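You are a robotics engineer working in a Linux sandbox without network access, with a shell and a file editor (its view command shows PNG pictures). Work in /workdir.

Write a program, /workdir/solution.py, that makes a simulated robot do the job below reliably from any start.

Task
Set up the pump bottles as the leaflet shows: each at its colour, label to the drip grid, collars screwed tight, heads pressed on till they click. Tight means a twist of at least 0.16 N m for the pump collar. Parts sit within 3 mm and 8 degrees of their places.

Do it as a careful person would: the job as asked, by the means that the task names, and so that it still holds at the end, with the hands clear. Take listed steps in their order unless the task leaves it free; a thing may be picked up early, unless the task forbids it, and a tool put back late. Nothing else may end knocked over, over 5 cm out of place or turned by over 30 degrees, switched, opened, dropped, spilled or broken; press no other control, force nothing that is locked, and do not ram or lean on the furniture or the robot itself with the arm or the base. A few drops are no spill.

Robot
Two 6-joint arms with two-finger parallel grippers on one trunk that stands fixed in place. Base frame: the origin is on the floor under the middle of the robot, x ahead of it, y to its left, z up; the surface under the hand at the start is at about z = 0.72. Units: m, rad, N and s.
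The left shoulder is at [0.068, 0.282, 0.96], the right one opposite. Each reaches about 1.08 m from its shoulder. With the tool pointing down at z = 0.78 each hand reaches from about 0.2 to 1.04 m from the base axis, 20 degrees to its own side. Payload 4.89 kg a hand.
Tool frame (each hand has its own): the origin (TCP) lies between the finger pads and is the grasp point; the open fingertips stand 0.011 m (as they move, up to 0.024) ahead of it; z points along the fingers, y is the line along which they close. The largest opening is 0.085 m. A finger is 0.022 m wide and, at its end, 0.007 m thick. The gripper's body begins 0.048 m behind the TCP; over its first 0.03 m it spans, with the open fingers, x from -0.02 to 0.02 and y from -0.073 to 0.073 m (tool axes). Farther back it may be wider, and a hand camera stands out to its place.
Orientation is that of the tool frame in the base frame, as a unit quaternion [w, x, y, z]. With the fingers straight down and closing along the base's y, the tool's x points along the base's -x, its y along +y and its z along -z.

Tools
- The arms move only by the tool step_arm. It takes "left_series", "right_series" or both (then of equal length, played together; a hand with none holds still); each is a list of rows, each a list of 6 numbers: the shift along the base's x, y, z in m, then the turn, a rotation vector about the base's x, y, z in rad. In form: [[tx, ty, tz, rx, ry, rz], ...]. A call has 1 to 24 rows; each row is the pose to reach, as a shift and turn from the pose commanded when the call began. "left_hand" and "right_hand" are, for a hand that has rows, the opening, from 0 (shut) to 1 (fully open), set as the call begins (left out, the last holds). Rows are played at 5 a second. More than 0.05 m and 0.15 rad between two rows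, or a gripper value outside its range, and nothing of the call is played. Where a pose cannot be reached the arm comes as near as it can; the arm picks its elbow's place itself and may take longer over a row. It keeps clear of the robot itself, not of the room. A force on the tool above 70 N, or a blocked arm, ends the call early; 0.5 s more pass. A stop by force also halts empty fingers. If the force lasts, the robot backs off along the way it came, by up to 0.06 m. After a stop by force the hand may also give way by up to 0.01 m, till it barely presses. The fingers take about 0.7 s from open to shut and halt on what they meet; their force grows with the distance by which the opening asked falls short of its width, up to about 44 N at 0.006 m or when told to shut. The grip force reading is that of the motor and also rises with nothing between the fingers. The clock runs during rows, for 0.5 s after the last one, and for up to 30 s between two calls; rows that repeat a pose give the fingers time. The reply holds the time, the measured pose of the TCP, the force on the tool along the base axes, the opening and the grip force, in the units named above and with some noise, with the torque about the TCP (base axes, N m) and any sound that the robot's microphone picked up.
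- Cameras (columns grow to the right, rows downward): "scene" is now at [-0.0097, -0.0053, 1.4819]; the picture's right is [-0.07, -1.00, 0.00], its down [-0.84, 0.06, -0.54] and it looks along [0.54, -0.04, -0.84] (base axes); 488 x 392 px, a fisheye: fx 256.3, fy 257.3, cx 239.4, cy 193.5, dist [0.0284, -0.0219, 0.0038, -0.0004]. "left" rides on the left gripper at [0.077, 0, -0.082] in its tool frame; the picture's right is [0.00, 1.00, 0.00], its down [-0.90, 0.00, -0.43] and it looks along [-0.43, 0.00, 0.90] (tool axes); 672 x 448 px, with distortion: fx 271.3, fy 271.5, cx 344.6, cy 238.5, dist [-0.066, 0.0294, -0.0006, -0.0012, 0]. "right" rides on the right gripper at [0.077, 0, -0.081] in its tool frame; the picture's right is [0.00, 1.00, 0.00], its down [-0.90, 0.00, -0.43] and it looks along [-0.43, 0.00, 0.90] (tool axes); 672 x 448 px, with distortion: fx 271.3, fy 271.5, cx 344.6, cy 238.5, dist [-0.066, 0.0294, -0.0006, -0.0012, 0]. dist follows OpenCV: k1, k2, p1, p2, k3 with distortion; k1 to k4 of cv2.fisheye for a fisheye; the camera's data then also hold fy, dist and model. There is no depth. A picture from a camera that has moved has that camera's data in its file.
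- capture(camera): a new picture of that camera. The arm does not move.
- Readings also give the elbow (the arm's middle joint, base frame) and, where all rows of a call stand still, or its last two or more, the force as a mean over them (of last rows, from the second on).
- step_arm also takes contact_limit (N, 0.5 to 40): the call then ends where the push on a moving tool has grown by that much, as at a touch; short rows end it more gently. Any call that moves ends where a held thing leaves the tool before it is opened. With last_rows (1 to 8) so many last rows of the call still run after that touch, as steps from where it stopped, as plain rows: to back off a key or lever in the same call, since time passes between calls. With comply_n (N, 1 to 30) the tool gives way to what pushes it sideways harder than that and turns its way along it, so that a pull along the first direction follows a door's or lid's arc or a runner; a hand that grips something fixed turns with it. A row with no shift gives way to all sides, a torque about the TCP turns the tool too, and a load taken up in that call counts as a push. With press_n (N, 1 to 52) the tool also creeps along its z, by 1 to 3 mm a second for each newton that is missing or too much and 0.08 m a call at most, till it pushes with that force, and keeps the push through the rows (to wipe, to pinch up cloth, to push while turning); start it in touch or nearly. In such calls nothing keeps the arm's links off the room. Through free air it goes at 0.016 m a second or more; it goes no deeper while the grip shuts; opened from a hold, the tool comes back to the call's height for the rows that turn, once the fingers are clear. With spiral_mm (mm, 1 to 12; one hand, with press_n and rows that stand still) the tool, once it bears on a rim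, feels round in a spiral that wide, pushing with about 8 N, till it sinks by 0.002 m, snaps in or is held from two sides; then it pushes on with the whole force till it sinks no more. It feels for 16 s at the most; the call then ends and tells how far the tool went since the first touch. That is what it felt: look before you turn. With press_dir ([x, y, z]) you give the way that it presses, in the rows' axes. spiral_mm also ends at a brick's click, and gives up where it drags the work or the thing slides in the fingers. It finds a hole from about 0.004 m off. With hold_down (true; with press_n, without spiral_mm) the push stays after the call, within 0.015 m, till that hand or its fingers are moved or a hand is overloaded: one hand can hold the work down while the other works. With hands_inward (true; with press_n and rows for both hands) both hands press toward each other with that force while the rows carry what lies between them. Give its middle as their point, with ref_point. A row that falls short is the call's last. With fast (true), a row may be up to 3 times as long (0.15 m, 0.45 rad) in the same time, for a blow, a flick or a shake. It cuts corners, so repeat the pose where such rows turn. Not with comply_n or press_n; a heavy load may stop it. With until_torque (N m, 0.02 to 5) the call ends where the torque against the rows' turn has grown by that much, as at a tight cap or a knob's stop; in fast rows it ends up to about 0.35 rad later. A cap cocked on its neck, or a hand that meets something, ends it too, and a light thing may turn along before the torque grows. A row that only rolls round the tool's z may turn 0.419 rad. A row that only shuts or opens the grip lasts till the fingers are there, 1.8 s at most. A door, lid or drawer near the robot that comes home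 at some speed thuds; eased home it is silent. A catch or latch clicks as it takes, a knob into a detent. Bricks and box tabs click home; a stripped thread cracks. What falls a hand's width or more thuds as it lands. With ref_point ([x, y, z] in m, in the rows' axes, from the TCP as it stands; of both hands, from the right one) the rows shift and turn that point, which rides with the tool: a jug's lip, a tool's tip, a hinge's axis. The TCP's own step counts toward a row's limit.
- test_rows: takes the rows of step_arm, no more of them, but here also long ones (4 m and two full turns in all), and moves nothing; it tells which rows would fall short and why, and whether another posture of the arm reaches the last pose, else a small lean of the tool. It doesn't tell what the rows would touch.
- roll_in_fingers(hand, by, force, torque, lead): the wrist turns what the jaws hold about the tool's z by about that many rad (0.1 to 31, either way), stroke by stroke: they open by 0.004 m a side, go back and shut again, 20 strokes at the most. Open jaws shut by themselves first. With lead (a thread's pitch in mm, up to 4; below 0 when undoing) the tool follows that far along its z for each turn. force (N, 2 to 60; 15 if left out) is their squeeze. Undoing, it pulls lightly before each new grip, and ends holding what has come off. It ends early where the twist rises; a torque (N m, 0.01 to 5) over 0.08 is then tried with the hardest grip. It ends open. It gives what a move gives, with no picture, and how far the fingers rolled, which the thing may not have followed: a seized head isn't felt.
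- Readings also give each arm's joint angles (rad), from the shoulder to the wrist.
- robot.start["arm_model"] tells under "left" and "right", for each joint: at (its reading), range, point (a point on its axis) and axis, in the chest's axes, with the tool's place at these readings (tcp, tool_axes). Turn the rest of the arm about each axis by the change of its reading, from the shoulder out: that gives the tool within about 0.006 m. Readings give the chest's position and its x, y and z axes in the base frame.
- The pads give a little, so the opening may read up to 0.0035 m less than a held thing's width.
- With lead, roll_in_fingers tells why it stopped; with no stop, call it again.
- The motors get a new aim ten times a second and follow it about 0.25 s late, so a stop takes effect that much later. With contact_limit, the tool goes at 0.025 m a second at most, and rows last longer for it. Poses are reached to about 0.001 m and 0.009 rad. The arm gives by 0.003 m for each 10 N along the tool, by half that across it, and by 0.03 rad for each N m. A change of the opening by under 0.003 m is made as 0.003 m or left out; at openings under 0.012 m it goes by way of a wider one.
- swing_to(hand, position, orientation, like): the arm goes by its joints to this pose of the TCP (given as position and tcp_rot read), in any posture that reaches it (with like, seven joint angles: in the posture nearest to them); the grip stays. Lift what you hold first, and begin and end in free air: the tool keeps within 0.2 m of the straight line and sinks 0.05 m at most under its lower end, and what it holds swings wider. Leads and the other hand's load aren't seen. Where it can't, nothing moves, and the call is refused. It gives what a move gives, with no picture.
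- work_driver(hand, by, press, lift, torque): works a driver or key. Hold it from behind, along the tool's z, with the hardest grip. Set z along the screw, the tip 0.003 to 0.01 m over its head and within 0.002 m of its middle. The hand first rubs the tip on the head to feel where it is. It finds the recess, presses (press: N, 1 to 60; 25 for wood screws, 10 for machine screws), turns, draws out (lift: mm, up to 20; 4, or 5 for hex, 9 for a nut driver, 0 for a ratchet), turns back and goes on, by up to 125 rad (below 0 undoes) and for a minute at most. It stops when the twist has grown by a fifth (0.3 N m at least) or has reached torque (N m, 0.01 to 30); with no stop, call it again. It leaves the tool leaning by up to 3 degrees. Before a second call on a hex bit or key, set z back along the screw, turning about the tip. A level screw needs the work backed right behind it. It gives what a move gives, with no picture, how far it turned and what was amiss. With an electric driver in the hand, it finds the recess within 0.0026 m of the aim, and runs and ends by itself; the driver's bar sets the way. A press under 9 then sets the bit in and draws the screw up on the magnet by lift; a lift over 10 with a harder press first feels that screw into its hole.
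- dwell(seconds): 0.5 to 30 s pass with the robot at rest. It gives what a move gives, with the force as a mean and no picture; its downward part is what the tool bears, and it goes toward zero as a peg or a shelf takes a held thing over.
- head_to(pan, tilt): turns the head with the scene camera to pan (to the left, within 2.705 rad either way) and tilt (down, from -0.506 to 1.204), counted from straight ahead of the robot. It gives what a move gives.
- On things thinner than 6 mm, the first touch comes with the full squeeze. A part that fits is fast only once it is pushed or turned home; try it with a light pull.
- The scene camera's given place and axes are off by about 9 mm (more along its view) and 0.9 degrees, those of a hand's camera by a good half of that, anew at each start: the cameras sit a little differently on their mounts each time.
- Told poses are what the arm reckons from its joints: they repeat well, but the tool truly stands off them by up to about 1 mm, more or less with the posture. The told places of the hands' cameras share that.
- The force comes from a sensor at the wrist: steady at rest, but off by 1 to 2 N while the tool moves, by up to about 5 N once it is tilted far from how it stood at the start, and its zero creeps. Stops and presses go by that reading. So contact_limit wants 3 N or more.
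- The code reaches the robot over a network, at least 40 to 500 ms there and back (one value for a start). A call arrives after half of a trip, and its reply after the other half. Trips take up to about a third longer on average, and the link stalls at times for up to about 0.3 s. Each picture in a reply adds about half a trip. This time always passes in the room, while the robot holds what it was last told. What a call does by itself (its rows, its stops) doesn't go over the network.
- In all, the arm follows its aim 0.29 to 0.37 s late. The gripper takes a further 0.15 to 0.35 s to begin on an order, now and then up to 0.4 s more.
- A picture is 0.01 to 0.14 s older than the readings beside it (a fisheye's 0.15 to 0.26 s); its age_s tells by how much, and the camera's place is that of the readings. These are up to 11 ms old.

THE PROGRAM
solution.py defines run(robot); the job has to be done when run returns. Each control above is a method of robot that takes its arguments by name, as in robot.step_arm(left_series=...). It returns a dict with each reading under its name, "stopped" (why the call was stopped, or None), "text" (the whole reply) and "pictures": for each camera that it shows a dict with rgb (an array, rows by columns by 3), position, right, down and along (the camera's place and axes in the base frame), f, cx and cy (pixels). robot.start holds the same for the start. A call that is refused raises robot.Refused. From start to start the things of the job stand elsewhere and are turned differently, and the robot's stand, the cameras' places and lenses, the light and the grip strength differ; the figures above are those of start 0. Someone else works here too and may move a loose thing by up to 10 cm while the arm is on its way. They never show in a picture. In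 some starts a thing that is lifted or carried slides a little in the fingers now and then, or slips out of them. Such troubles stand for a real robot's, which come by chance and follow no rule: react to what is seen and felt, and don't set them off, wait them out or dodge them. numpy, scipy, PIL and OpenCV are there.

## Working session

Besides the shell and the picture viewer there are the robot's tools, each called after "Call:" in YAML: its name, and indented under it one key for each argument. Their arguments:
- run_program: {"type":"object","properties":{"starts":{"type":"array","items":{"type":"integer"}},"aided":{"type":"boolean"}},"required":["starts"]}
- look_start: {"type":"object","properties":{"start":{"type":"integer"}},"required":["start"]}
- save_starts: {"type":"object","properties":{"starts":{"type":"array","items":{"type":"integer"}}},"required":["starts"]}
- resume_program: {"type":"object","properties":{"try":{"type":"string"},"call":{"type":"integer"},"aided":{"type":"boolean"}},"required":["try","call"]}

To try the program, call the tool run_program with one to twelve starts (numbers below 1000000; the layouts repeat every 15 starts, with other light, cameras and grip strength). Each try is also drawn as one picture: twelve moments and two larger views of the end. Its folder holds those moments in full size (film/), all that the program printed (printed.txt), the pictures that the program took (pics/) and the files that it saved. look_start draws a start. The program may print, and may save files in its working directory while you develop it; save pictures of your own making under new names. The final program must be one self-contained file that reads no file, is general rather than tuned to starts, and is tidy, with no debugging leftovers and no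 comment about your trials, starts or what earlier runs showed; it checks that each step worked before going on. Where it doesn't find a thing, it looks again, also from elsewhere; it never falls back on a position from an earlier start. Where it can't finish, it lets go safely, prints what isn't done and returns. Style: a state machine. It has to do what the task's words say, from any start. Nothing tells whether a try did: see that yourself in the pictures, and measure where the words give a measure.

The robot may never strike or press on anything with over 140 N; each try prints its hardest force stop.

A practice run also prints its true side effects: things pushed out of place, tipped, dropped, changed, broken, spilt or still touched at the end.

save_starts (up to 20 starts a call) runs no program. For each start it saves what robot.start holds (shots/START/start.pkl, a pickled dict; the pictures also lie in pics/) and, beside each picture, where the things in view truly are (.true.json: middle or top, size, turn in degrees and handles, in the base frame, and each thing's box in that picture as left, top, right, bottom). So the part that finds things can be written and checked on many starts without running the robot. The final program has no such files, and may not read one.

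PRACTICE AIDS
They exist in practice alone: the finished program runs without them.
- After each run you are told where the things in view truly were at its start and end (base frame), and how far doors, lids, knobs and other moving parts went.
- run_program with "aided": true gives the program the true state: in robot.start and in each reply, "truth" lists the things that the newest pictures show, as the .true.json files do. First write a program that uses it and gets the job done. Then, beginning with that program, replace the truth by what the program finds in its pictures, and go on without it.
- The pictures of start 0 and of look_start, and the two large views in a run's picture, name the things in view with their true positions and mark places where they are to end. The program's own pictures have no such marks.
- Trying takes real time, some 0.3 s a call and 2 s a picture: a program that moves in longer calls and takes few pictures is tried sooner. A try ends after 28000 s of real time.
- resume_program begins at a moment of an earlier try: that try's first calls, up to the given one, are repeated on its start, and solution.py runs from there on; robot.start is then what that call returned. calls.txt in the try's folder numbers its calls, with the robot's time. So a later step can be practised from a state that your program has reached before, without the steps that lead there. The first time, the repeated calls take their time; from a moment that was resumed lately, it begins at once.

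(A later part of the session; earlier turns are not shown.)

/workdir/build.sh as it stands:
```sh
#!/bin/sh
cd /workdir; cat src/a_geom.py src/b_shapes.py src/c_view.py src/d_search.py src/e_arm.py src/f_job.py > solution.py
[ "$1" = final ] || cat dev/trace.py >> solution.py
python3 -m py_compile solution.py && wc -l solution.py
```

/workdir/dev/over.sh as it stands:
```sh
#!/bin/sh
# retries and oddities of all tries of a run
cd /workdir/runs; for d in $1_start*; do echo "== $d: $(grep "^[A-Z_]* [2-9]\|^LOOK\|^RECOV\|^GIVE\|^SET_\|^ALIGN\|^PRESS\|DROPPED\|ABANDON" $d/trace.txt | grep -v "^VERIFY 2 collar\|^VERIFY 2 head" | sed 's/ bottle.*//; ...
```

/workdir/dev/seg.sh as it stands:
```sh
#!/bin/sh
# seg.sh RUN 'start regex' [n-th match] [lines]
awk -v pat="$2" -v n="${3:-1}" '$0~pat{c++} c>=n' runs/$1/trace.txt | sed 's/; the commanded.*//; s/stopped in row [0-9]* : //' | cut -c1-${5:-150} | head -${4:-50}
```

```bash
cd /workdir && dev/seg.sh 049_start45 'CHOOSE 1' 1 70 190
```

```text
CHOOSE 1 collar tight on the teal bottle
APPROACH 1 collar tight on the teal bottle
    plan 3.4s [ 570.2 -149.2  723.9] y0.0 l0.0 heading -45 tilt 40 stretch 0.514 roll -0.12 cost 7.1 w 32.0
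  #13 t386 r21 o=41  [478.3 -57.8 927. ] j-0.15 F [0.9, -2.5, 1.3] Tz 0.09 o41.6 
  #14 look
    find COLLAR_TOP 0.0s [ 569.5 -148.9  723.8] y0.0 l0.0 n96 s0.88
GRASP 1 collar tight on the teal bottle
  #15 t393 r21  conta=5 [513.  -92.1 791. ] j-0.13 F [0.9, -2.6, 1.9] Tz 0.10 o41.6 
  #16 look
    fit COLLAR_TOP d [ 1.2 -0.8 -0.4] [0. 0. 0.] n 96 s 0.92
    fit COLLAR_TOP d [-0.   0.2  0.1] [0. 0. 0.] n 192 s 0.89
  #17 t398 r22  conta=5 [ 562.6 -142.1  761. ] j-0.12 F [0.8, -2.9, 2.4] Tz 0.13 o41.6 
  #18 t401 r1 o=0  [ 562.6 -142.1  761.1] j-0.12 F [0.9, -2.9, 2.6] Tz 0.12 o31.6 
  #19 t402 r5   [520.7 -99.9 786.1] j-0.13 F [0.9, -2.3, 1.7] Tz 0.06 o31.6 
CARRY 1 collar tight on the teal bottle
SET_DOWN 1 collar tight on the teal bottle
    layby 0.2s [547.  -67.  723.9] y15.0 l0.0 heading -30 tilt 40 stretch 0.444 roll 0.07
  #20 t405 r10   [539.3 -62.8 938.8] j0.07 F [1.1, -3.4, 1.5] Tz 0.19 o31.6 
  #21 look
    load COLLAR_TOP d [ 0.1  0.  -0. ] [ 0.   0.1 -0. ] n 84 firm 0.92 best 0.93
  #22 t407 r6   [539.4 -62.5 780.2] j0.07 F [0.9, -2.6, 1.3] Tz 0.15 o31.6 
  #23 t411 r15  conta=4 [539.7 -63.2 761.4] j0.07 F [1.0, -3.3, 1.8] Tz 0.18 o31.6 touch
  #24 t412 r1 o=41  [539.7 -63.2 761.4] j0.07 F [0.5, -3.3, 1.5] Tz 0.22 o41.2 
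  #25 t414 r7   [526.2 -55.6 801.3] j0.07 F [1.4, -3.0, 1.3] Tz 0.15 o41.2 
CHOOSE 2 collar tight on the teal bottle
APPROACH 2 collar tight on the teal bottle
    plan 0.2s [547.  -67.  723.9] y15.0 l0.0 heading -30 tilt 0 stretch 0.576 roll 0.07 cost 0.1 w 32.0
  #26 t418 r13 o=41  [546.8 -66.3 926.4] j0.07 F [0.8, -0.4, 0.7] Tz -0.02 o41.2 
  #27 look
    find COLLAR_TOP 0.1s [548.8 -67.9 723.9] y-120.0 l0.0 n96 s0.93
GRASP 2 collar tight on the teal bottle
  #28 t425 r21  conta=5 [548.1 -68.3 779.8] j0.07 F [0.8, -0.9, 1.0] Tz 0.00 o41.2 
  #29 look
    fit COLLAR_TOP d [ 0.4 -0.2 -0.2] [0. 0. 0.] n 96 s 0.99
    fit COLLAR_TOP d [ 0.1 -0.   0.3] [0. 0. 0.] n 192 s 0.93
  #30 t428 r10  conta=5 [548.9 -67.9 750.7] j0.07 F [0.7, -0.3, 0.7] Tz -0.01 o41.2 
  #31 t429 r1 o=0  [548.9 -67.8 750.8] j0.07 F [0.7, -0.4, 1.1] Tz 0.00 o32.0 
  #32 t430 r2   [548.8 -67.8 775. ] j0.07 F [0.8, -0.6, 0.7] Tz -0.01 o32.0 
CARRY 2 collar tight on the teal bottle
  #33 t434 r16   [768.  183.9 927.8] j-0.13 F [0.8, -0.6, 0.5] Tz -0.01 o32.0 
  #34 look
    load COLLAR_TOP d [-0.   0.5  0.4] [ 0.   1.  -0.1] n 90 firm 0.68 best 0.86
    fit STAND+7 d [ 0.2  0.1 -0.6] [0.  0.  0.2] n 1300 s 0.72
    find STAND+7 1.3s [717.2 120.2 719.1] y-105.3 l0.0 n1300 s0.72
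SEAT 1 collar tight on the teal bottle
  #35 t438 r4  conta=8 [766.9 183.6 912.8] j-0.13 F [0.4, -0.5, 1.3] Tz -0.02 o32.0 
  #36 look
    load COLLAR_TOP d [-0.   0.1  0.1] [-0.   0.1 -0. ] n 88 firm 0.86 best 0.89
    fit STAND+7 d [0.  0.1 0. ] [0. 0. 0.] n 1260 s 0.74
    find STAND+7 1.3s [717.2 120.3 719.2] y-105.2 l0.0 n1260 s0.74
    fit BOTTLE+1 d [-0.4 -0.5  0. ] [ 0.  0. -1.] n 180 s 0.85
  #37 t441 r4   [767.1 183.4 906.2] j-0.12 F [0.9, -1.0, 0.3] Tz -0.02 o32.0 
  #38 t443 r8  conta=4 [767.1 183.6 874.7] j-0.12 F [0.7, -1.0, 0.5] Tz 0.00 o32.0 
  #39 t446 r20  conta=4 [767.2 183.3 869.4] j-0.12 F [0.9, -0.7, 1.8] Tz 0.01 o32.0 touch
  #40 t447 r1 o=41  [767.1 183.3 869.5] j-0.12 F [1.1, -0.8, 0.9] Tz 0.00 o41.2 
VERIFY 1 collar tight on the teal bottle
  #41 t448 r3   [766.8 183.  909.2] j-0.12 F [1.3, -0.9, 0.3] Tz -0.01 o41.2 
  #42 t450 r5 o=85  [767.8 184.3 924.4] j-0.12 F [0.2, -0.9, 0.4] Tz -0.01 o85.2 
  #43 look
    fit STAND+7 d [ 0.4 -0.1 -0. ] [ 0.   0.  -0.2] n 1308 s 0.70
    find STAND+7 1.3s [717.6 120.1 719.1] y-105.5 l0.0 n1308 s0.69
    fit BOTTLE+1 d [-0.3 -0.3  0. ] [ 0.  0. -0.] n 151 s 0.84
    exam COLLAR_TOP d [0.  0.1 9.9] [-0.1  0.   0. ] n 64 s 0.67
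TIGHTEN 1 collar tight on the teal bottle
  #44 t453 r1 o=42  [768.  183.3 920.5] j-0.13 F [0.9, -0.5, 0.7] Tz -0.01 o42.4 
  #45 t456 r13  conta=5 [768.  183.5 870.5] j-0.13 F [1.1, -0.4, 0.2] Tz 0.00 o42.4 
  #46 t459 r9   [768.1 183.6 870.5] j2.61 F [0.8, -0.4, 1.0] Tz 0.02 o42.4 
  #47 t460 r3   [768.1 183.6 870.6] j2.61 F [0.9, -0.3, 0.6] Tz 0.01 o42.4 
  #48 t462 r1 o=30  [768.1 183.6 870.6] j2.61 F [0.8, -0.3, 0.9] Tz 0.02 o32.4 
  #49 t466 r16  until=0.08 [768.2 183.6 868. ] j-2.60 F [0.1, 0.6, 3.2] Tz 0.00 o32.4 
```

```bash
cd /workdir && cp -r src backup/src_049 && cat dev/mkdrop.sh && dev/mkdrop.sh "'insert in','collar tight','head clicked'" 0.45 3
```

```text
#!/bin/sh
# usage: mkdrop.sh "'grid','bottle at'" share seed [only]
cd /workdir; ./build.sh; cat dev/drop1.py >> solution.py; echo "DROP,SHARE,SEED=($1,),$2,$3" >> solution.py
[ -n "$4" ] && cat >> solution.py <<EE
_steps0=leaflet_steps
def leaflet_steps(c): return _steps0(c)[:$4]
EE
python3 -m py_compile solution.py
2088 solution.py
```

Call:
run_program:
  starts: [16,17,20,22]

```text
start 16: the program ran to its end; ended at 1599 s after 534 calls; force stops 0; side effects: none; picture: runs/050_start16/film.png
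truly, at the start (base frame, m): bamboo bottle stand middle [0.684, 0.075, 0.74], turned -117.0 degrees; teal bottle middle [0.966, 0.251, 0.781], turned -134.0 degrees; pump insert middle [0.603, -0.136, 0.786], turned -135.0 degrees; orange bottle middle [0.916, 0.199, 0.781], turned -134.0 degrees; pump insert middle [0.557, -0.182, 0.786], turned -135.0 degrees; purple bottle middle [1.016, 0.304, 0.781], turned -134.0 degrees; pump insert middle [0.511, -0.228, 0.786], turned -135.0 degrees; drip grid middle [0.905, 0.334, 0.731], turned 44.0 degrees; pump collar middle [0.542, -0.071, 0.732], turned -135.0 degrees; pump head middle [0.485, -0.014, 0.733], turned -135.0 degrees; pump collar middle [0.494, -0.119, 0.732], turned -135.0 degrees; pump head middle [0.437, -0.062, 0.733], turned -135.0 degrees; pump collar middle [0.445, -0.167, 0.732], turned -135.0 degrees; pump head middle [0.389, -0.111, 0.733], turned -135.0 degrees; pump parts tray middle [0.497, -0.122, 0.766], turned -135.0 degrees; pump bottle leaflet middle [0.954, -0.131, 0.853], turned -128.0 degrees
truly, at the end (base frame, m): bamboo bottle stand middle [0.684, 0.075, 0.74], turned -117.0 degrees; teal bottle middle [0.747, 0.127, 0.789], turned -119.0 degrees; pump insert middle [0.747, 0.126, 0.819], turned -138.0 degrees; orange bottle middle [0.713, 0.06, 0.789], turned -119.0 degrees; pump insert middle [0.713, 0.06, 0.819], turned -117.0 degrees; purple bottle middle [0.679, -0.006, 0.789], turned -118.0 degrees; pump insert middle [0.679, -0.006, 0.819], turned -117.0 degrees; drip grid middle [0.645, 0.094, 0.739], turned 63.0 degrees; pump collar middle [0.677, 0.101, 0.76], turned -22.0 degrees; pump head middle [0.738, 0.131, 0.877], turned -119.0 degrees; pump collar middle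 [0.747, 0.127, 0.842], turned -126.0 degrees; pump head middle [0.492, -0.099, 0.733], turned -127.0 degrees; pump collar middle [0.713, 0.06, 0.842], turned -126.0 degrees; pump head middle [0.434, -0.152, 0.733], turned -81.0 degrees; pump bottle leaflet middle [0.954, -0.131, 0.853], turned -128.0 degrees; empty bottle tray middle [0.922, 0.293, 0.728], turned -134.0 degrees
Interrupted in CARRY: stopped in row 1 (left hand): the held thing left the tool; the commanded pose is now the measured one
Interrupted in CARRY: forced drop
No way to take the collar where it is.
No way to take the collar where it is.
ABANDONED collar tight on the purple bottle
Interrupted in CARRY: forced drop
Interrupted in CARRY: forced drop
ABANDONED head clicked onto the orange bottle
The pump bottles are set up.

start 17: the program ran to its end; ended at 2253 s after 854 calls; force stops 0; side effects: none; picture: runs/050_start17/film.png
truly, at the start (base frame, m): bamboo bottle stand middle [0.734, 0.083, 0.74], turned -115.0 degrees; teal bottle middle [1.036, 0.274, 0.781], turned -139.0 degrees; pump insert middle [0.604, -0.139, 0.786], turned -137.0 degrees; orange bottle middle [0.981, 0.227, 0.781], turned -139.0 degrees; pump insert middle [0.556, -0.183, 0.786], turned -137.0 degrees; purple bottle middle [1.091, 0.322, 0.781], turned -139.0 degrees; pump insert middle [0.509, -0.228, 0.786], turned -137.0 degrees; drip grid middle [0.957, 0.365, 0.731], turned -139.0 degrees; pump collar middle [0.545, -0.071, 0.732], turned -137.0 degrees; pump head middle [0.491, -0.013, 0.733], turned -137.0 degrees; pump collar middle [0.557, -0.124, 0.732], turned 130.0 degrees; pump head middle [0.441, -0.059, 0.733], turned -137.0 degrees; pump collar middle [0.445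, -0.164, 0.732], turned -137.0 degrees; pump head middle [0.391, -0.105, 0.733], turned -137.0 degrees; pump parts tray middle [0.499, -0.121, 0.766], turned -137.0 degrees; pump bottle leaflet middle [0.963, -0.143, 0.853], turned -138.0 degrees
truly, at the end (base frame, m): bamboo bottle stand middle [0.734, 0.083, 0.74], turned -116.0 degrees; teal bottle middle [0.796, 0.137, 0.789], turned -117.0 degrees; pump insert middle [0.796, 0.137, 0.819], turned -135.0 degrees; orange bottle middle [0.763, 0.069, 0.789], turned -117.0 degrees; pump insert middle [0.778, 0.372, 0.729], turned 39.0 degrees; purple bottle middle [0.731, 0.002, 0.789], turned -117.0 degrees; pump insert middle [0.731, 0.001, 0.819], turned -120.0 degrees; drip grid middle [0.696, 0.102, 0.739], turned -115.0 degrees; pump collar middle [0.796, 0.137, 0.842], turned -110.0 degrees; pump head middle [0.787, 0.141, 0.877], turned -117.0 degrees; pump collar middle [0.731, 0.002, 0.842], turned 133.0 degrees; pump head middle [0.753, 0.074, 0.877], turned -117.0 degrees; pump collar middle [0.763, 0.069, 0.842], turned -122.0 degrees; pump head middle [0.755, 0.073, 0.86], turned -111.0 degrees; pump bottle leaflet middle [0.963, -0.143, 0.853], turned -138.0 degrees
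Interrupted in CARRY: forced drop
Interrupted in CARRY: forced drop
Interrupted in CARRY: forced drop
Interrupted in CARRY: forced drop
Interrupted in CARRY: forced drop
Interrupted in CARRY: forced drop
ABANDONED head clicked onto the purple bottle
The pump bottles are set up.

start 20: the program ran to its end; ended at 2223 s after 731 calls; force stops 0; side effects: pb head0 on the floor; picture: runs/050_start20/film.png
truly, at the start (base frame, m): bamboo bottle stand middle [0.704, 0.101, 0.74], turned -143.0 degrees; teal bottle middle [0.963, 0.247, 0.781], turned -140.0 degrees; pump insert middle [0.599, -0.129, 0.786], turned -133.0 degrees; orange bottle middle [0.908, 0.2, 0.781], turned -140.0 degrees; pump insert middle [0.555, -0.177, 0.786], turned -133.0 degrees; purple bottle middle [1.019, 0.294, 0.781], turned -140.0 degrees; pump insert middle [0.51, -0.224, 0.786], turned -133.0 degrees; drip grid middle [0.902, 0.334, 0.731], turned -104.0 degrees; pump collar middle [0.534, -0.066, 0.732], turned -133.0 degrees; pump head middle [0.476, -0.012, 0.733], turned -133.0 degrees; pump collar middle [0.488, -0.116, 0.732], turned -133.0 degrees; pump head middle [0.43, -0.062, 0.733], turned -133.0 degrees; pump collar middle [0.442, -0.166, 0.732], turned -133.0 degrees; pump head middle [0.384, -0.112, 0.733], turned -133.0 degrees; pump parts tray middle [0.492, -0.119, 0.766], turned -133.0 degrees; empty bottle tray middle [0.924, 0.293, 0.728], turned -140.0 degrees
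truly, at the end (base frame, m): bamboo bottle stand middle [0.704, 0.101, 0.74], turned -143.0 degrees; teal bottle middle [0.783, 0.12, 0.789], turned -145.0 degrees; pump insert middle [0.784, 0.12, 0.819], turned -159.0 degrees; orange bottle middle [0.723, 0.076, 0.789], turned -145.0 degrees; pump insert middle [0.723, 0.076, 0.819], turned -144.0 degrees; purple bottle middle [0.663, 0.031, 0.789], turned -143.0 degrees; pump insert middle [0.663, 0.031, 0.819], turned -141.0 degrees; drip grid middle [0.679, 0.136, 0.739], turned 37.0 degrees; pump collar middle [0.783, 0.12, 0.842], turned -165.0 degrees; pump collar middle [0.723, 0.076, 0.842], turned -151.0 degrees; pump head middle [0.778, 0.128, 0.877], turned -145.0 degrees; pump collar middle [0.663, 0.031, 0.842], turned -147.0 degrees; pump head middle [0.581, -0.262, 0.729], turned 178.0 degrees; pump bottle leaflet middle [0.963, -0.073, 0.853], turned -136.0 degrees; empty bottle tray middle [0.924, 0.293, 0.728], turned -140.0 degrees
Interrupted in CARRY: forced drop
Interrupted in CARRY: forced drop
Interrupted in CARRY: forced drop
ABANDONED head clicked onto the orange bottle
ABANDONED head clicked onto the purple bottle
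The pump bottles are set up.

start 22: the program ran to its end; ended at 1636 s after 579 calls; force stops 0; side effects: none; picture: runs/050_start22/film.png
truly, at the start (base frame, m): bamboo bottle stand middle [0.769, 0.066, 0.74], turned -127.0 degrees; teal bottle middle [1.027, 0.215, 0.781], turned -136.0 degrees; pump insert middle [0.64, -0.168, 0.786], turned -131.0 degrees; orange bottle middle [0.974, 0.164, 0.781], turned -136.0 degrees; pump insert middle [0.598, -0.217, 0.786], turned -131.0 degrees; purple bottle middle [1.079, 0.265, 0.781], turned -136.0 degrees; pump insert middle [0.555, -0.266, 0.786], turned -131.0 degrees; drip grid middle [0.943, 0.301, 0.731], turned -136.0 degrees; pump collar middle [0.575, -0.106, 0.732], turned -131.0 degrees; pump head middle [0.515, -0.054, 0.733], turned -131.0 degrees; pump collar middle [0.53, -0.157, 0.732], turned -131.0 degrees; pump head middle [0.47, -0.105, 0.733], turned -131.0 degrees; pump collar middle [0.485, -0.209, 0.732], turned -131.0 degrees; pump head middle [0.425, -0.156, 0.733], turned -131.0 degrees; pump parts tray middle [0.534, -0.161, 0.766], turned -131.0 degrees
truly, at the end (base frame, m): bamboo bottle stand middle [0.769, 0.066, 0.74], turned -127.0 degrees; teal bottle middle [0.84, 0.107, 0.789], turned -129.0 degrees; pump insert middle [0.84, 0.106, 0.819], turned -143.0 degrees; orange bottle middle [0.795, 0.048, 0.789], turned -127.0 degrees; pump insert middle [0.919, 0.033, 0.729], turned 18.0 degrees; purple bottle middle [0.75, -0.013, 0.789], turned -129.0 degrees; pump insert middle [0.75, -0.013, 0.819], turned -134.0 degrees; drip grid middle [0.736, 0.093, 0.739], turned -127.0 degrees; pump collar middle [0.84, 0.107, 0.842], turned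 -119.0 degrees; pump head middle [0.833, 0.113, 0.877], turned -130.0 degrees; pump collar middle [0.75, -0.013, 0.842], turned -131.0 degrees; pump head middle [0.469, -0.108, 0.733], turned -132.0 degrees; pump collar middle [0.485, -0.209, 0.732], turned -131.0 degrees; pump head middle [0.742, -0.007, 0.877], turned -130.0 degrees; pump bottle leaflet middle [0.986, -0.138, 0.853], turned -130.0 degrees; pump parts tray middle [0.534, -0.161, 0.766], turned -131.0 degrees
Interrupted in CARRY: forced drop
ABANDONED insert in the orange bottle
Interrupted in CARRY: forced drop
Interrupted in CARRY: forced drop
Interrupted in CARRY: forced drop
The pump bottles are set up.
```

```bash
cd /workdir && cat dev/drop1.py && dev/over.sh 050 900
```

```text
# ---- dev: let chosen things go once somewhere on their way, as if they had slipped out
_rng=[None]; _dropped=set(); _carry0,_give0=Job.carry,Job.give_up
def _carry(s):
    if _rng[0] is None: _rng[0]=np.random.default_rng(int(abs(s.stand.p[0])*1e7)%100000+SEED)
    rng=_rng[0]
    if s.step.name in _dropped or not any(k in s.step.name for k in DROP): return _carry0(s)
    _dropped.add(s.step.name)
    if rng.random()>SHARE: return _carry0(s)
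    orig=Arm.step
    def step(a,rows,opening=None,**o):
        Arm.step=orig; rows=np.array(rows); k=int(rng.integers(0,max(len(rows)-4,1)))
        if k: orig(a,rows[:k])
        orig(a,rows[k:k+4]-(rows[k-1] if k else 0),opening=gape(s.plan.width))
        orig(a,np.zeros((1,6)),opening=0.0)
        _say('DROPPED at row',k,'of',len(rows)); raise Stopped('forced drop')
    Arm.step=step
    return _carry0(s)
def _give(s):
    _give0(s)
    if s.step is None or s.step.done: return State.DONE
    waiting=[x for x in s.steps if not x.done]; step=s.step if s.step in waiting else waiting[0]
    _say('ABANDONED',step.name); print('ABANDONED',step.name)
    s.steps=[x for x in s.steps if x is not step and not (x.place is step.place and not x.done)]
    s.visits.clear(); s.shunned.clear(); return State.SURVEY
Job.carry,Job.give_up=_carry,_give
== 050_start16: RECOVER 1 purple;LOOK_AROUND 1 purple;CHOOSE 2 purple;APPROACH 2 purple;GRASP 2 purple;CARRY 2 purple;DROPPED at row 10 of 15;RECOVER 1 collar tight on teal;LOOK_AROUND 1 collar tight on teal;CHOOSE 2 collar tight on teal;APPROACH 2 collar tight on teal;GRASP 2 collar tight on teal;CARRY 2 collar tight on teal;VERIFY 3 collar tight on teal;CHOOSE 2 collar tight on orange;LOOK_AROUND 1 collar tight on purple;CHOOSE 3 collar tight on purple;APPROACH 2 collar tight on purple;LOOK_AROUND 2 collar tight on purple;CHOOSE 4 collar tight on purple;APPROACH 3 collar tight on purple;SWEEP 2 collar tight on purple;SURVEY 2 collar tight on purple;TAKE_STOCK 2 collar tight on purple;CHOOSE 5 collar tight on purple;SURVEY 3 collar tight on purple;TAKE_STOCK 3 collar tight on purple;CHOOSE 6 collar tight on purple;APPROACH 4 collar tight on purple;LOOK_AROUND 3 collar tight on purple;CHOOSE 7 collar ti
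== 050_start17: DROPPED at row 4 of 14;RECOVER 1 insert in orange;LOOK_AROUND 1 insert in orange;CHOOSE 2 insert in orange;APPROACH 2 insert in orange;LOOK_AROUND 2 insert in orange;CHOOSE 3 insert in orange;APPROACH 3 insert in orange;GRASP 2 insert in orange;CARRY 2 insert in orange;SET_DOWN 1 insert in orange;CHOOSE 4 insert in orange;APPROACH 4 insert in orange;LOOK_AROUND 3 insert in orange;CHOOSE 5 insert in orange;APPROACH 5 insert in orange;GRASP 3 insert in orange;CARRY 3 insert in orange;RECOVER 2 insert in orange;DROPPED at row 3 of 16;RECOVER 1 collar tight on teal;LOOK_AROUND 1 collar tight on teal;CHOOSE 2 collar tight on teal;APPROACH 2 collar tight on teal;GRASP 2 collar tight on teal;CARRY 2 collar tight on teal;DROPPED at row 1 of 17;RECOVER 1 collar tight on orange;LOOK_AROUND 1 collar tight on orange;CHOOSE 2 collar tight on orange;APPROACH 2 collar tight on orange;GRASP 2 collar tig
== 050_start20: DROPPED at row 2 of 15;RECOVER 1 collar tight on purple;LOOK_AROUND 1 collar tight on purple;CHOOSE 2 collar tight on purple;APPROACH 2 collar tight on purple;GRASP 2 collar tight on purple;CARRY 2 collar tight on purple;DROPPED at row 7 of 16;RECOVER 1 head clicked onto teal;LOOK_AROUND 1 head clicked onto teal;CHOOSE 2 head clicked onto teal;APPROACH 2 head clicked onto teal;GRASP 2 head clicked onto teal;CARRY 2 head clicked onto teal;APPROACH 2 head clicked onto orange;APPROACH 3 head clicked onto orange;GRASP 2 head clicked onto orange;DROPPED at row 7 of 18;RECOVER 1 head clicked onto orange;LOOK_AROUND 1 head clicked onto orange;CHOOSE 2 head clicked onto orange;CHOOSE 3 head clicked onto orange;SURVEY 2 head clicked onto orange;TAKE_STOCK 2 head clicked onto orange;CHOOSE 4 head clicked onto orange;SURVEY 3 head clicked onto orange;TAKE_STOCK 3 head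 clicked onto orange;CHOOSE 5 h
== 050_start22: DROPPED at row 8 of 14;RECOVER 1 insert in orange;LOOK_AROUND 1 insert in orange;CHOOSE 2 insert in orange;APPROACH 2 insert in orange;LOOK_AROUND 2 insert in orange;CHOOSE 3 insert in orange;APPROACH 3 insert in orange;LOOK_AROUND 3 insert in orange;CHOOSE 4 insert in orange;APPROACH 4 insert in orange;SWEEP 2 insert in orange;LOOK_AROUND 4 insert in orange;CHOOSE 5 insert in orange;APPROACH 5 insert in orange;SWEEP 3 insert in orange;LOOK_AROUND 5 insert in orange;CHOOSE 6 insert in orange;APPROACH 6 insert in orange;SWEEP 4 insert in orange;LOOK_AROUND 6 insert in orange;CHOOSE 7 insert in orange;APPROACH 7 insert in orange;SWEEP 5 insert in orange;LOOK_AROUND 7 insert in orange;CHOOSE 8 insert in orange;APPROACH 8 insert in orange;SWEEP 6 insert in orange;LOOK_AROUND 8 insert in orange;CHOOSE 9 insert in orange;APPROACH 9 insert in orange;GRASP 2 insert in orange;LOOK_AROUND 9 insert
```

```bash
cd /workdir && grep -n "DROPPED\|ABANDON" runs/050_start*/trace.txt | cut -c1-150; dev/seg.sh 050_start17 'DROPPED' 1 75 200
```

```text
runs/050_start16/trace.txt:350:DROPPED at row 10 of 15
runs/050_start16/trace.txt:822:ABANDONED collar tight on the purple bottle
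runs/050_start16/trace.txt:864:DROPPED at row 3 of 16
runs/050_start16/trace.txt:958:DROPPED at row 2 of 18
runs/050_start16/trace.txt:1000:ABANDONED head clicked onto the orange bottle
runs/050_start17/trace.txt:241:DROPPED at row 4 of 14
runs/050_start17/trace.txt:391:DROPPED at row 3 of 16
runs/050_start17/trace.txt:506:DROPPED at row 1 of 17
runs/050_start17/trace.txt:665:DROPPED at row 3 of 13
runs/050_start17/trace.txt:779:DROPPED at row 7 of 16
runs/050_start17/trace.txt:909:DROPPED at row 12 of 17
runs/050_start17/trace.txt:1497:ABANDONED head clicked onto the purple bottle
runs/050_start20/trace.txt:501:DROPPED at row 2 of 15
runs/050_start20/trace.txt:618:DROPPED at row 7 of 16
runs/050_start20/trace.txt:725:DROPPED at row 7 of 18
runs/050_start20/trace.txt:1027:ABANDONED head clicked onto the orange bottle
runs/050_start20/trace.txt:1343:ABANDONED head clicked onto the purple bottle
runs/050_start22/trace.txt:241:DROPPED at row 8 of 14
runs/050_start22/trace.txt:467:ABANDONED insert in the orange bottle
runs/050_start22/trace.txt:549:DROPPED at row 4 of 16
runs/050_start22/trace.txt:674:DROPPED at row 0 of 14
runs/050_start22/trace.txt:818:DROPPED at row 0 of 18
DROPPED at row 4 of 14
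RECOVER 1 insert in the orange bottle
  #121 t274 r5   [ 693.9  -14.  1054.5] j-0.13 F [-0.1, 0.1, 0.0] Tz -0.03 o0.0 
LOOK_AROUND 1 insert in the orange bottle
  #122 t280 r18 o=85  [697.9  -8.5 936. ] j-1.76 F [0.5, 0.4, -0.1] Tz -0.01 o85.3 
  #123 look
  #124 t284 r18 o=85  [687.7 -11.7 935.3] j0.00 F [-0.1, 0.4, 0.3] Tz -0.03 o85.3 
  #125 look
  #126 t289 r18 o=85  [692.3 -20.4 935.8] j1.75 F [-0.2, 0.3, 0.3] Tz -0.02 o85.3 
  #127 look
    fit STAND+5 d [0.2 0.  0.2] [0.  0.  0.4] n 898 s 0.83
    find INSERT_TOP 0.8s 
    tumbled INSERT 9.9s [ 699.  -108.8  732.2] y-174.7 l83.3 n678 s0.86
CHOOSE 2 insert in the orange bottle
APPROACH 2 insert in the orange bottle
LOOK_AROUND 2 insert in the orange bottle
  #128 t305 r24 o=85  [722.3 -85.4 936.1] j-0.86 F [-0.4, 0.4, 0.1] Tz -0.02 o85.3 
  #129 t308 r7 o=85  [726.6 -96.8 935.8] j-1.31 F [-0.3, 0.6, 0.2] Tz -0.02 o85.3 
  #130 look
  #131 t312 r18 o=85  [ 718.7 -102.7  935.8] j0.43 F [0.0, 0.3, 0.2] Tz 0.00 o85.3 
  #132 look
  #133 t317 r20 o=85  [ 726.1 -110.9  935.3] j2.19 F [-0.3, 0.1, 0.8] Tz -0.03 o85.3 
  #134 look
    fit STAND+5 d [-0.5  0.   0. ] [0.  0.  0.1] n 412 s 0.85
    find INSERT_TOP 0.8s 
    tumbled INSERT 8.8s [ 698.9 -108.7  732. ] y-174.6 l82.8 n701 s0.85
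CHOOSE 3 insert in the orange bottle
APPROACH 3 insert in the orange bottle
    plan 6.2s [ 698.9 -108.7  732. ] y-174.6 l82.8 heading 11 tilt -10 stretch 0.775 roll 0.73 cost 5.8 w 14.5
  #135 t338 r16 o=24  [ 712.9 -103.5  929.2] j0.73 F [0.3, 0.1, 0.3] Tz -0.02 o23.2 
GRASP 2 insert in the orange bottle
  #136 t345 r21  conta=5 [ 717.6 -109.   778.9] j0.73 F [0.5, 0.0, -0.1] Tz -0.01 o23.2 
  #137 look
    fit INSERT d [ 0.1 -0.   0.2] [-0.  -0.   0.1] n 216 s 0.91
    fit INSERT d [ 0.1 -0.   0.3] [0.  0.  0.1] n 216 s 0.92
    fit INSERT d [ 0.1 -0.   0.1] [-0. -0.  0.] n 915 s 0.87
    fit INSERT d [ 0.1 -0.   0.1] [ 0. -0.  0.] n 916 s 0.87
  #138 t349 r10  conta=5 [ 715.  -107.2  748.5] j0.72 F [0.4, -0.6, 0.3] Tz -0.02 o22.7 
  #139 t350 r1 o=0  [ 715.  -107.2  748.7] j0.72 F [0.1, -0.3, 0.3] Tz -0.02 o14.5 
  #140 t352 r7   [ 715.5 -107.2  843.7] j0.73 F [0.0, 0.1, -0.3] Tz -0.03 o14.5 
CARRY 2 insert in the orange bottle
SET_DOWN 1 insert in the orange bottle
    layby 1.7s [ 469.4 -101.8  736.1] y150.0 l90.0 heading -30 tilt 0 stretch 0.564 roll 0.17
  #141 t357 r12   [ 481.9 -108.8  932.4] j0.18 F [0.7, -0.1, 0.5] Tz -0.02 o14.5 
  #142 look
    load INSERT d [-0.4  0.2 -0.1] [-0.1 -0.1  0. ] n 180 firm 0.88 best 0.92
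  #143 t359 r6   [ 481.8 -108.6  775.1] j0.17 F [0.7, 0.4, 0.7] Tz -0.03 o14.5 
  #144 t363 r15  conta=4 [ 481.7 -108.7  754.7] j0.17 F [0.2, 0.1, 1.3] Tz -0.01 o14.5 touch
  #145 t364 r1 o=24  [ 481.7 -108.7  754.7] j0.17 F [0.0, 0.1, 0.7] Tz -0.02 o24.0 
  #146 t366 r7   [ 481.5 -108.5  794.6] j0.17 F [0.2, 0.0, -0.1] Tz -0.02 o24.0 
CHOOSE 4 insert in the orange bottle
APPROACH 4 insert in the orange bottle
LOOK_AROUND 3 insert in the orange bottle
  #147 t372 r24 o=85  [ 499.  -112.6  935.6] j-2.19 F [0.2, 0.3, -0.1] Tz -0.02 o85.3 
  #148 t373 r3 o=85  [ 498.9 -112.6  935.7] j-2.19 F [0.1, 0.4, -0.1] Tz -0.02 o85.3 
  #149 look
  #150 t377 r18 o=85  [ 489.8 -109.   935.6] j-0.45 F [0.6, 0.2, 0.3] Tz -0.01 o85.3 
  #151 look
  #152 t382 r18 o=85  [ 486.5 -119.6  935.5] j1.32 F [0.4, 0.5, -0.3] Tz -0.02 o85.3 
  #153 look
    fit STAND+5 d [-0.  -0.1 -0. ] [0.  0.  0.5] n 3 s 1.00
    find STAND+5 0.1s 
    find INSERT_TOP 0.8s 
    tumbled INSERT 10.5s [ 471.4 -101.6  735.6] y141.3 l83.3 n674 s0.86
CHOOSE 5 insert in the orange bottle
APPROACH 5 insert in the orange bottle
    plan 1.5s [ 471.4 -101.6  735.6] y141.3 l83.3 heading -34 tilt 44 stretch 0.452 roll 0.02 cost 27.6 w 14.0
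  #154 t400 r18 o=23  [371.4 -87.3 934.2] j0.12 F [0.4, 1.1, 0.0] Tz -0.11 o22.7 
GRASP 3 insert in the orange bottle
  #155 t408 r22  conta=5 [431.2 -92.7 786. ] j0.03 F [0.0, 1.7, 0.0] Tz -0.16 o22.7 
  #156 look
    fit INSERT d [-0.4  0.5  0. ] [-0.   0.   0.2] n 163 s 0.83
    fit INSERT d [-0.7  0.6  0.3] [0.2 0.3 0.3] n 162 s 0.86
    fit INSERT d [0.  0.1 0.1] [ 0. -0. -0.] n 843 s 0.84
    fit INSERT d [0.  0.1 0.1] [ 0. -0. -0.] n 842 s 0.84
```

```bash
cd /workdir && sed -n 316,372p runs/050_start17/trace.txt | sed 's/; the commanded.*//' | cut -c1-210; echo ......; sed -n 905,985p runs/050_start17/trace.txt | grep -v "look$" | sed 's/; the commanded.*//' | cut -c1-170
```

```text
  #157 t411 r11  conta=5 [442.9 -93.9 755.8] j0.01 F [-0.5, 2.0, 0.6] Tz -0.17 o22.7 
  #158 t413 r1 o=0  [443.  -93.8 756.1] j0.02 F [0.0, 2.6, 1.4] Tz -0.12 o12.7 
  #159 t415 r7   [443.3 -93.7 851. ] j0.01 F [-0.2, 1.6, 0.0] Tz -0.17 o6.7 
CARRY 3 insert in the orange bottle
  #160 t420 r22   [ 759.5   52.2 1016.5] j-1.13 F [-0.5, 0.1, 0.1] Tz -0.07 o6.7 
RECOVER 2 insert in the orange bottle
VERIFY 1 insert in the orange bottle
  #161 t422 r3   [ 755.2   35.6 1056.4] j-1.11 F [0.7, 0.3, -0.7] Tz 0.03 o6.7 
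  #162 t426 r18 o=85  [762.9  70.3 925.7] j-0.15 F [-0.1, 0.2, 0.9] Tz -0.02 o85.3 heard: thud
  #163 look
    fit STAND+5 d [ 0.3 -0.5 -0.2] [ 0.   0.  -0.3] n 1319 s 0.85
    fit BOTTLE+0 d [-0.  -0.1  0. ] [0. 0. 0.] n 117 s 0.98
  #164 t429 r10 o=85  [762.9  69.3 925.5] j0.55 F [0.3, 0.9, 0.1] Tz -0.03 o85.3 
  #165 look
    fit STAND+5 d [ 0.2  0.1 -0.2] [0.  0.  0.1] n 1370 s 0.84
    fit BOTTLE+0 d [ 0.3 -0.3  0. ] [0.  0.  0.2] n 109 s 0.94
  #166 t434 r16 o=85  [763.3  69.3 925. ] j-0.85 F [0.3, -0.1, 0.0] Tz -0.02 o85.3 
  #167 look
    fit STAND+5 d [-0.2 -0.1  0.3] [ 0.   0.  -0.1] n 1317 s 0.82
    fit BOTTLE+0 d [ 0.1 -0.1  0. ] [0.  0.  0.2] n 107 s 0.93
    exam INSERT d [ 0.1  0.  -0. ] [-0.  0.  0.] n 97 s 0.54
CHOOSE 1 insert in the orange bottle
APPROACH 1 insert in the purple bottle
    plan 0.1s [ 508.4 -227.6  813. ] y0.0 l0.0 heading -45 tilt -0 stretch 0.687 roll 0.01 cost 0.0 w 14.0
  #168 t438 r14 o=23  [ 508.7 -227.   925.3] j0.01 F [0.4, 0.2, -0.1] Tz -0.02 o22.7 
  #169 look
    find INSERT_TOP 0.1s [ 508.7 -227.8  812.9] y-135.0 l0.0 n101 s0.86
GRASP 1 insert in the purple bottle
  #170 t442 r9  conta=5 [ 508.8 -228.   871.8] j0.01 F [-0.1, 0.4, 0.8] Tz -0.02 o22.7 
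  #171 look
    fit INSERT_TOP d [ 0.6 -0.1 -0.4] [0. 0. 0.] n 98 s 0.82
    fit INSERT_TOP d [ 0.3  0.  -0.8] [0. 0. 0.] n 172 s 0.85
  #172 t445 r10  conta=5 [ 509.2 -227.4  841.6] j0.01 F [-0.2, -0.1, 0.9] Tz -0.02 o22.7 
  #173 t446 r1 o=0  [ 509.2 -227.4  841.6] j0.01 F [-0.2, 0.5, 1.0] Tz -0.04 o14.0 
  #174 t449 r7   [ 509.  -227.   936.4] j0.01 F [0.1, 0.1, 0.5] Tz -0.05 o14.0 
CARRY 1 insert in the purple bottle
  #175 t452 r13   [ 730.8    1.7 1014.5] j-0.06 F [-0.4, -0.4, -0.1] Tz -0.03 o14.0 
  #176 look
    load INSERT d [0.3 0.  0. ] [-0.  -0.1 -0. ] n 134 firm 0.91 best 0.91
    fit STAND+6 d [-0.   0.1 -0.3] [0.  0.  0.1] n 1350 s 0.83
SEAT 1 insert in the purple bottle
  #177 t455 r7  conta=8 [731.    1.7 968.1] j-0.05 F [-0.2, 0.2, -0.1] Tz -0.02 o14.0 
  #178 look
    load INSERT d [ 0.1 -0.   0. ] [-0.  -0.1 -0. ] n 134 firm 0.88 best 0.88
    fit STAND+6 d [-0.   0.1 -0.1] [ 0.  0. -0.] n 1321 s 0.81
    fit BOTTLE+0 d [-0.   0.2  0. ] [ 0.   0.  -0.5] n 219 s 0.95
  #179 t457 r4   [731.7   1.6 961.5] j-0.05 F [-0.2, 0.2, -0.1] Tz -0.03 o14.0 
  #180 t462 r21  conta=4 [731.9   1.5 880.5] j-0.05 F [0.2, 0.4, 1.0] Tz -0.02 o14.0 
  #181 t465 r12  conta=4 [731.8   1.5 874.6] j-0.05 F [-0.6, 0.2, 1.6] Tz -0.02 o14.0 stopped in row 11 : touch
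  #182 t466 r1 o=23  [731.7   1.5 874.6] j-0.05 F [-0.5, 0.2, 0.8] Tz -0.01 o23.2 
VERIFY 1 insert in the purple bottle
  #183 t468 r3   [731.9   1.2 914.4] j-0.05 F [-0.5, 0.4, -0.3] Tz -0.03 o23.5 
  #184 t470 r5 o=85  [730.8   1.7 924.6] j-0.05 F [0.5, 0.1, -0.6] Tz -0.03 o85.3 
  #185 look
    fit STAND+6 d [0.2 0.  0.3] [ 0.  0. -0.] n 1317 s 0.77
    fit BOTTLE+0 d [0.1 0.5 0. ] [0.  0.  0.4] n 123 s 0.85
    exam INSERT d [-0.1 -0.3  1.1] [ 0.2 -0.1 -0. ] n 99 s 0.96
......
CARRY 1 head clicked onto the orange bottle
  #535 t1244 r12   [692.3  40.1 936.3] j-0.18 F [-0.5, 0.0, 0.4] Tz -0.03 o20.8 
  #536 t1246 r4 o=30  [762.8  70.3 936.2] j-0.16 F [0.5, -0.3, 0.0] Tz -0.02 o30.0 
  #537 t1247 r1 o=0  [762.8  70.2 936.3] j-0.16 F [0.1, -0.1, 0.2] Tz -0.02 o0.0 
DROPPED at row 12 of 17
RECOVER 1 head clicked onto the orange bottle
VERIFY 1 head clicked onto the orange bottle
  #538 t1249 r3   [762.8  69.9 975.8] j-0.16 F [0.1, 0.3, -0.1] Tz -0.02 o0.0 
  #539 t1252 r6 o=85  [762.9  70.  933.4] j-0.15 F [-0.4, 0.5, 0.7] Tz -0.01 o85.3 
    fit STAND+11 d [-0.  -0.3 -0.2] [0.  0.  0.1] n 1326 s 0.76
    fit BOTTLE+2 d [-0.1 -0.1  0. ] [ 0.  0. -2.] n 153 s 0.93
  #541 t1255 r10 o=85  [763.   69.1 933.8] j0.55 F [-0.1, 0.2, 0.4] Tz -0.02 o85.3 
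    fit STAND+11 d [-0.1 -0.3 -0.1] [0. 0. 0.] n 1401 s 0.76
    fit BOTTLE+2 d [-0.  -0.1  0. ] [ 0.   0.  -1.8] n 128 s 0.88
  #543 t1260 r16 o=85  [762.9  69.5 933.7] j-0.85 F [0.3, 0.3, 0.7] Tz -0.03 o85.3 
    fit STAND+11 d [0.1 0.3 0.2] [ 0.   0.  -0.1] n 1305 s 0.74
    find STAND+11 1.2s [733.8  83.3 720.1] y-115.5 l0.0 n1306 s0.73
    fit BOTTLE+2 d [ 0.2 -0.1  0. ] [ 0.   0.  -1.4] n 126 s 0.82
    exam HEAD d [-0.  -0.   3.3] [ 0.  -0.   6.2] n 86 s 0.26
LOOK_AROUND 1 head clicked onto the orange bottle
  #545 t1266 r12 o=85  [758.8  79.1 935.7] j-1.75 F [0.0, 0.0, 0.2] Tz -0.02 o85.3 
  #547 t1270 r18 o=85  [748.6  75.1 935.6] j0.00 F [0.2, 0.2, 0.1] Tz -0.01 o85.3 
  #549 t1275 r18 o=85  [753.6  65.1 935.8] j1.75 F [-0.2, 0.0, -0.1] Tz -0.02 o85.3 
    fit STAND+11 d [ 0. -0. -0.] [0. 0. 0.] n 1386 s 0.83
    find HEAD 1.1s 
    tumbled HEAD 8.3s 
CHOOSE 2 head clicked onto the orange bottle
APPROACH 2 head clicked onto the orange bottle
    plan 0.1s [ 396.7 -112.2  724. ] y-137.7 l0.0 heading -48 tilt -0 stretch 0.516 roll -0.04 cost 0.0 w 21.0
  #551 t1291 r24 o=30  [ 397.7 -112.9  933.7] j-0.04 F [0.6, 0.7, 0.4] Tz -0.02 o30.5 
    find HEAD 0.1s [ 396.7 -112.2  724. ] y-137.3 l0.0 n86 s0.90
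GRASP 2 head clicked onto the orange bottle
  #553 t1298 r22  conta=5 [ 396.7 -112.   780.1] j-0.04 F [0.3, 0.0, 0.6] Tz -0.01 o30.5 
    fit HEAD d [ 0.7 -0.2 -0.5] [0.  0.  0.3] n 85 s 0.85
    fit HEAD d [0.3 0.1 0.3] [0.  0.  0.5] n 171 s 0.88
  #555 t1301 r10  conta=5 [ 396.8 -111.9  750.2] j-0.03 F [0.0, 0.2, 0.3] Tz -0.02 o30.5 
  #556 t1303 r1 o=0  [ 396.8 -111.9  750.2] j-0.02 F [0.0, 0.4, 0.5] Tz -0.02 o20.8 
  #557 t1304 r2   [ 397.4 -111.6  774.8] j-0.02 F [-0.3, 0.4, -0.2] Tz -0.04 o20.8 
CARRY 2 head clicked onto the orange bottle
  #558 t1309 r19   [763.2  69.1 935.9] j-0.16 F [-0.5, 0.0, 0.4] Tz -0.02 o20.8 
    load HEAD d [-0.4 -0.  -0. ] [-0.  -0.   0.8] n 53 firm 0.87 best 0.87
    fit STAND+11 d [ 0.1  0.1 -0. ] [0. 0. 0.] n 1305 s 0.80
SEAT 1 head clicked onto the orange bottle
  #560 t1311 r5  conta=8 [762.9  69.4 912.8] j-0.14 F [-0.2, 0.1, 0.4] Tz -0.01 o20.8 
    load HEAD d [-0.1  0.   0. ] [ 0.  -0.  -0.2] n 53 firm 0.81 best 0.81
    fit STAND+11 d [-0.2  0.1 -0. ] [ 0.  0. -0.] n 1289 s 0.79
    fit BOTTLE+2 d [-0.1 -0.1  0. ] [ 0.   0.  -1.7] n 186 s 0.88
  #562 t1314 r4   [762.5  70.4 906.4] j-0.15 F [0.1, 0.0, 0.8] Tz -0.02 o20.8 
  #563 t1318 r18  conta=4 [762.4  70.  891.9] j-0.15 F [0.2, 0.2, 0.7] Tz -0.01 o20.8 
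  #564 t1320 r4  press=10 [762.4  70.1 877.1] j-0.15 F [-0.5, 0.6, 0.8] Tz -0.01 o20.8 
  #565 t1321 r1 o=30  [762.4  70.1 877.1] j-0.15 F [-0.4, 0.6, 0.9] Tz -0.01 o30.0 
VERIFY 2 head clicked onto the orange bottle
  #566 t1322 r3   [762.3  70.2 917.5] j-0.14 F [-0.1, 0.3, -0.3] Tz -0.03 o30.0 
  #567 t1324 r5 o=85  [762.7  69.1 933.8] j-0.15 F [0.7, 0.3, 0.1] Tz -0.02 o84.8 
    fit STAND+11 d [ 0.1 -0.3 -0.1] [0. 0. 0.] n 1325 s 0.76
    fit BOTTLE+2 d [-0.1 -0.1  0. ] [ 0.   0.  -1.7] n 154 s 0.89
  #569 t1328 r10 o=85  [762.9  70.  933.8] j0.54 F [-0.3, 0.2, 0.7] Tz -0.02 o84.8 
    fit STAND+11 d [ 0.3 -0.1  0.1] [0. 0. 0.] n 1369 s 0.76
    find STAND+11 1.1s [734.   83.  720.1] y-115.4 l0.0 n1369 s0.75
    fit BOTTLE+2 d [0.3 0.2 0. ] [ 0.   0.  -1.6] n 127 s 0.97
  #571 t1333 r16 o=85  [763.   69.1 933.4] j-0.85 F [-0.4, 0.1, -0.2] Tz -0.02 o84.8 
    fit STAND+11 d [-0.1  0.3 -0. ] [ 0.   0.  -0.1] n 1295 s 0.71
    find STAND+11 1.1s [733.9  83.4 720. ] y-115.5 l0.0 n1295 s0.71
    fit BOTTLE+2 d [ 0.  -0.3  0. ] [ 0.   0.  -1.8] n 126 s 0.82
    exam HEAD d [0.  0.  0.1] [-0.  -0.   0.3] n 85 s 0.49
LOOK_AROUND 2 head clicked onto the orange bottle
  #573 t1338 r8 o=85  [755.5  79.9 936.1] j-1.32 F [-0.4, 0.5, 0.9] Tz -0.02 o84.8 
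```

```bash
cd /workdir/runs && python3 - <<'EOF'
import glob,re,collections,numpy as np
S=collections.defaultdict(list)
for d in sorted(glob.glob('0[34]*_start*')):
    if int(d[:3])<36: continue
    try: T=open(d+'/trace.txt').read()
    except: continue
    if 'DROPPED' in T: continue
    L=T.split('\n')
    for i,l in enumerate(L):
        m=re.match(r'\s+exam (\w+) d \[(.*?)\].* n (\d+) s (\S+)',l)
        if m: S[m[1]].append((float(m[4]),d,L[i+1][:14],float(m[2].split()[2])))
for k,v in S.items():
    s=np.array([x[0] for x in v]); print(k,len(v),np.percentile(s,[0,1,5,25,50,95]).round(2),sorted(v)[:6])
EOF
for d in 0*_start*; do [ -f $d/trace.txt ] && awk -v d=$d '/^[A-Z_]+ [0-9]/{st=$0} /held thing left/{print d, st}' $d/trace.txt; done | cut -c1-90; ls -d 0*_start* | wc -l
```

```text
GRID 62 [0.6  0.64 0.77 0.9  0.94 0.99] [(0.6, '046_start47', 'CHOOSE 1 drip ', 1.9), (0.67, '041_start34', 'CHOOSE 1 drip ', 1.0), (0.71, '039_start23', '  #485 t1104 r', 0.4), (0.77, '040_start18', 'CHOOSE 1 drip ', -0.2), (0.81, '046_start47', '  #491 t1072 r', 2.7), (0.82, '043_start18', '', 0.9)]
BOTTLE 96 [0.76 0.79 0.82 0.88 0.93 0.97] [(0.76, '046_start41', 'CHOOSE 1 purpl', -0.3), (0.79, '040_start18', 'CHOOSE 1 purpl', -0.8), (0.8, '040_start39', 'CHOOSE 1 purpl', -0.2), (0.82, '039_start26', 'CHOOSE 1 purpl', -0.1), (0.82, '040_start27', 'CHOOSE 1 purpl', -0.2), (0.82, '040_start39', 'CHOOSE 1 orang', 0.3)]
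INSERT 81 [0.76 0.77 0.79 0.89 0.92 0.99] [(0.76, '046_start44', 'CHOOSE 1 inser', 0.6), (0.77, '046_start51', 'CHOOSE 1 inser', 0.7), (0.78, '039_start23', 'CHOOSE 1 inser', 1.6), (0.79, '039_start23', 'CHOOSE 1 inser', 3.0), (0.79, '046_start44', 'CHOOSE 1 inser', 1.9), (0.8, '046_start41', 'CHOOSE 1 inser', -0.4)]
COLLAR_TOP 164 [0.56 0.59 0.63 0.74 0.79 0.89] [(0.56, '046_start46', 'TIGHTEN 1 coll', 9.5), (0.56, '046_start47', 'CHOOSE 1 colla', 1.7), (0.61, '039_start23', 'CHOOSE 1 colla', 0.5), (0.61, '040_start30', 'TIGHTEN 1 coll', 9.8), (0.62, '039_start23', 'TIGHTEN 1 coll', 10.2), (0.62, '042_start35', 'CHOOSE 1 colla', 0.2)]
HEAD 237 [0.67 0.7  0.82 0.93 0.95 0.99] [(0.67, '040_start18', 'RETIGHTEN 1 he', 0.7), (0.68, '040_start18', 'CHOOSE 1 head ', 0.3), (0.69, '040_start18', '  #454 t1001 r', 0.6), (0.71, '040_start18', 'CHOOSE 1 head ', 0.6), (0.72, '040_start18', '  #458 t1009 r', 0.1), (0.73, '042_start35', 'RETIGHTEN 1 he', 1.0)]
019_start1 GRASP 1 orange bottle at its tab
019_start6 CARRY 1 drip grid in its frame
040_start18 GRASP 1 drip grid in its frame
040_start32 GRASP 1 orange bottle at its tab
046_start46 GRASP 2 drip grid in its frame
050_start16 CARRY 1 purple bottle at its tab
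125
```

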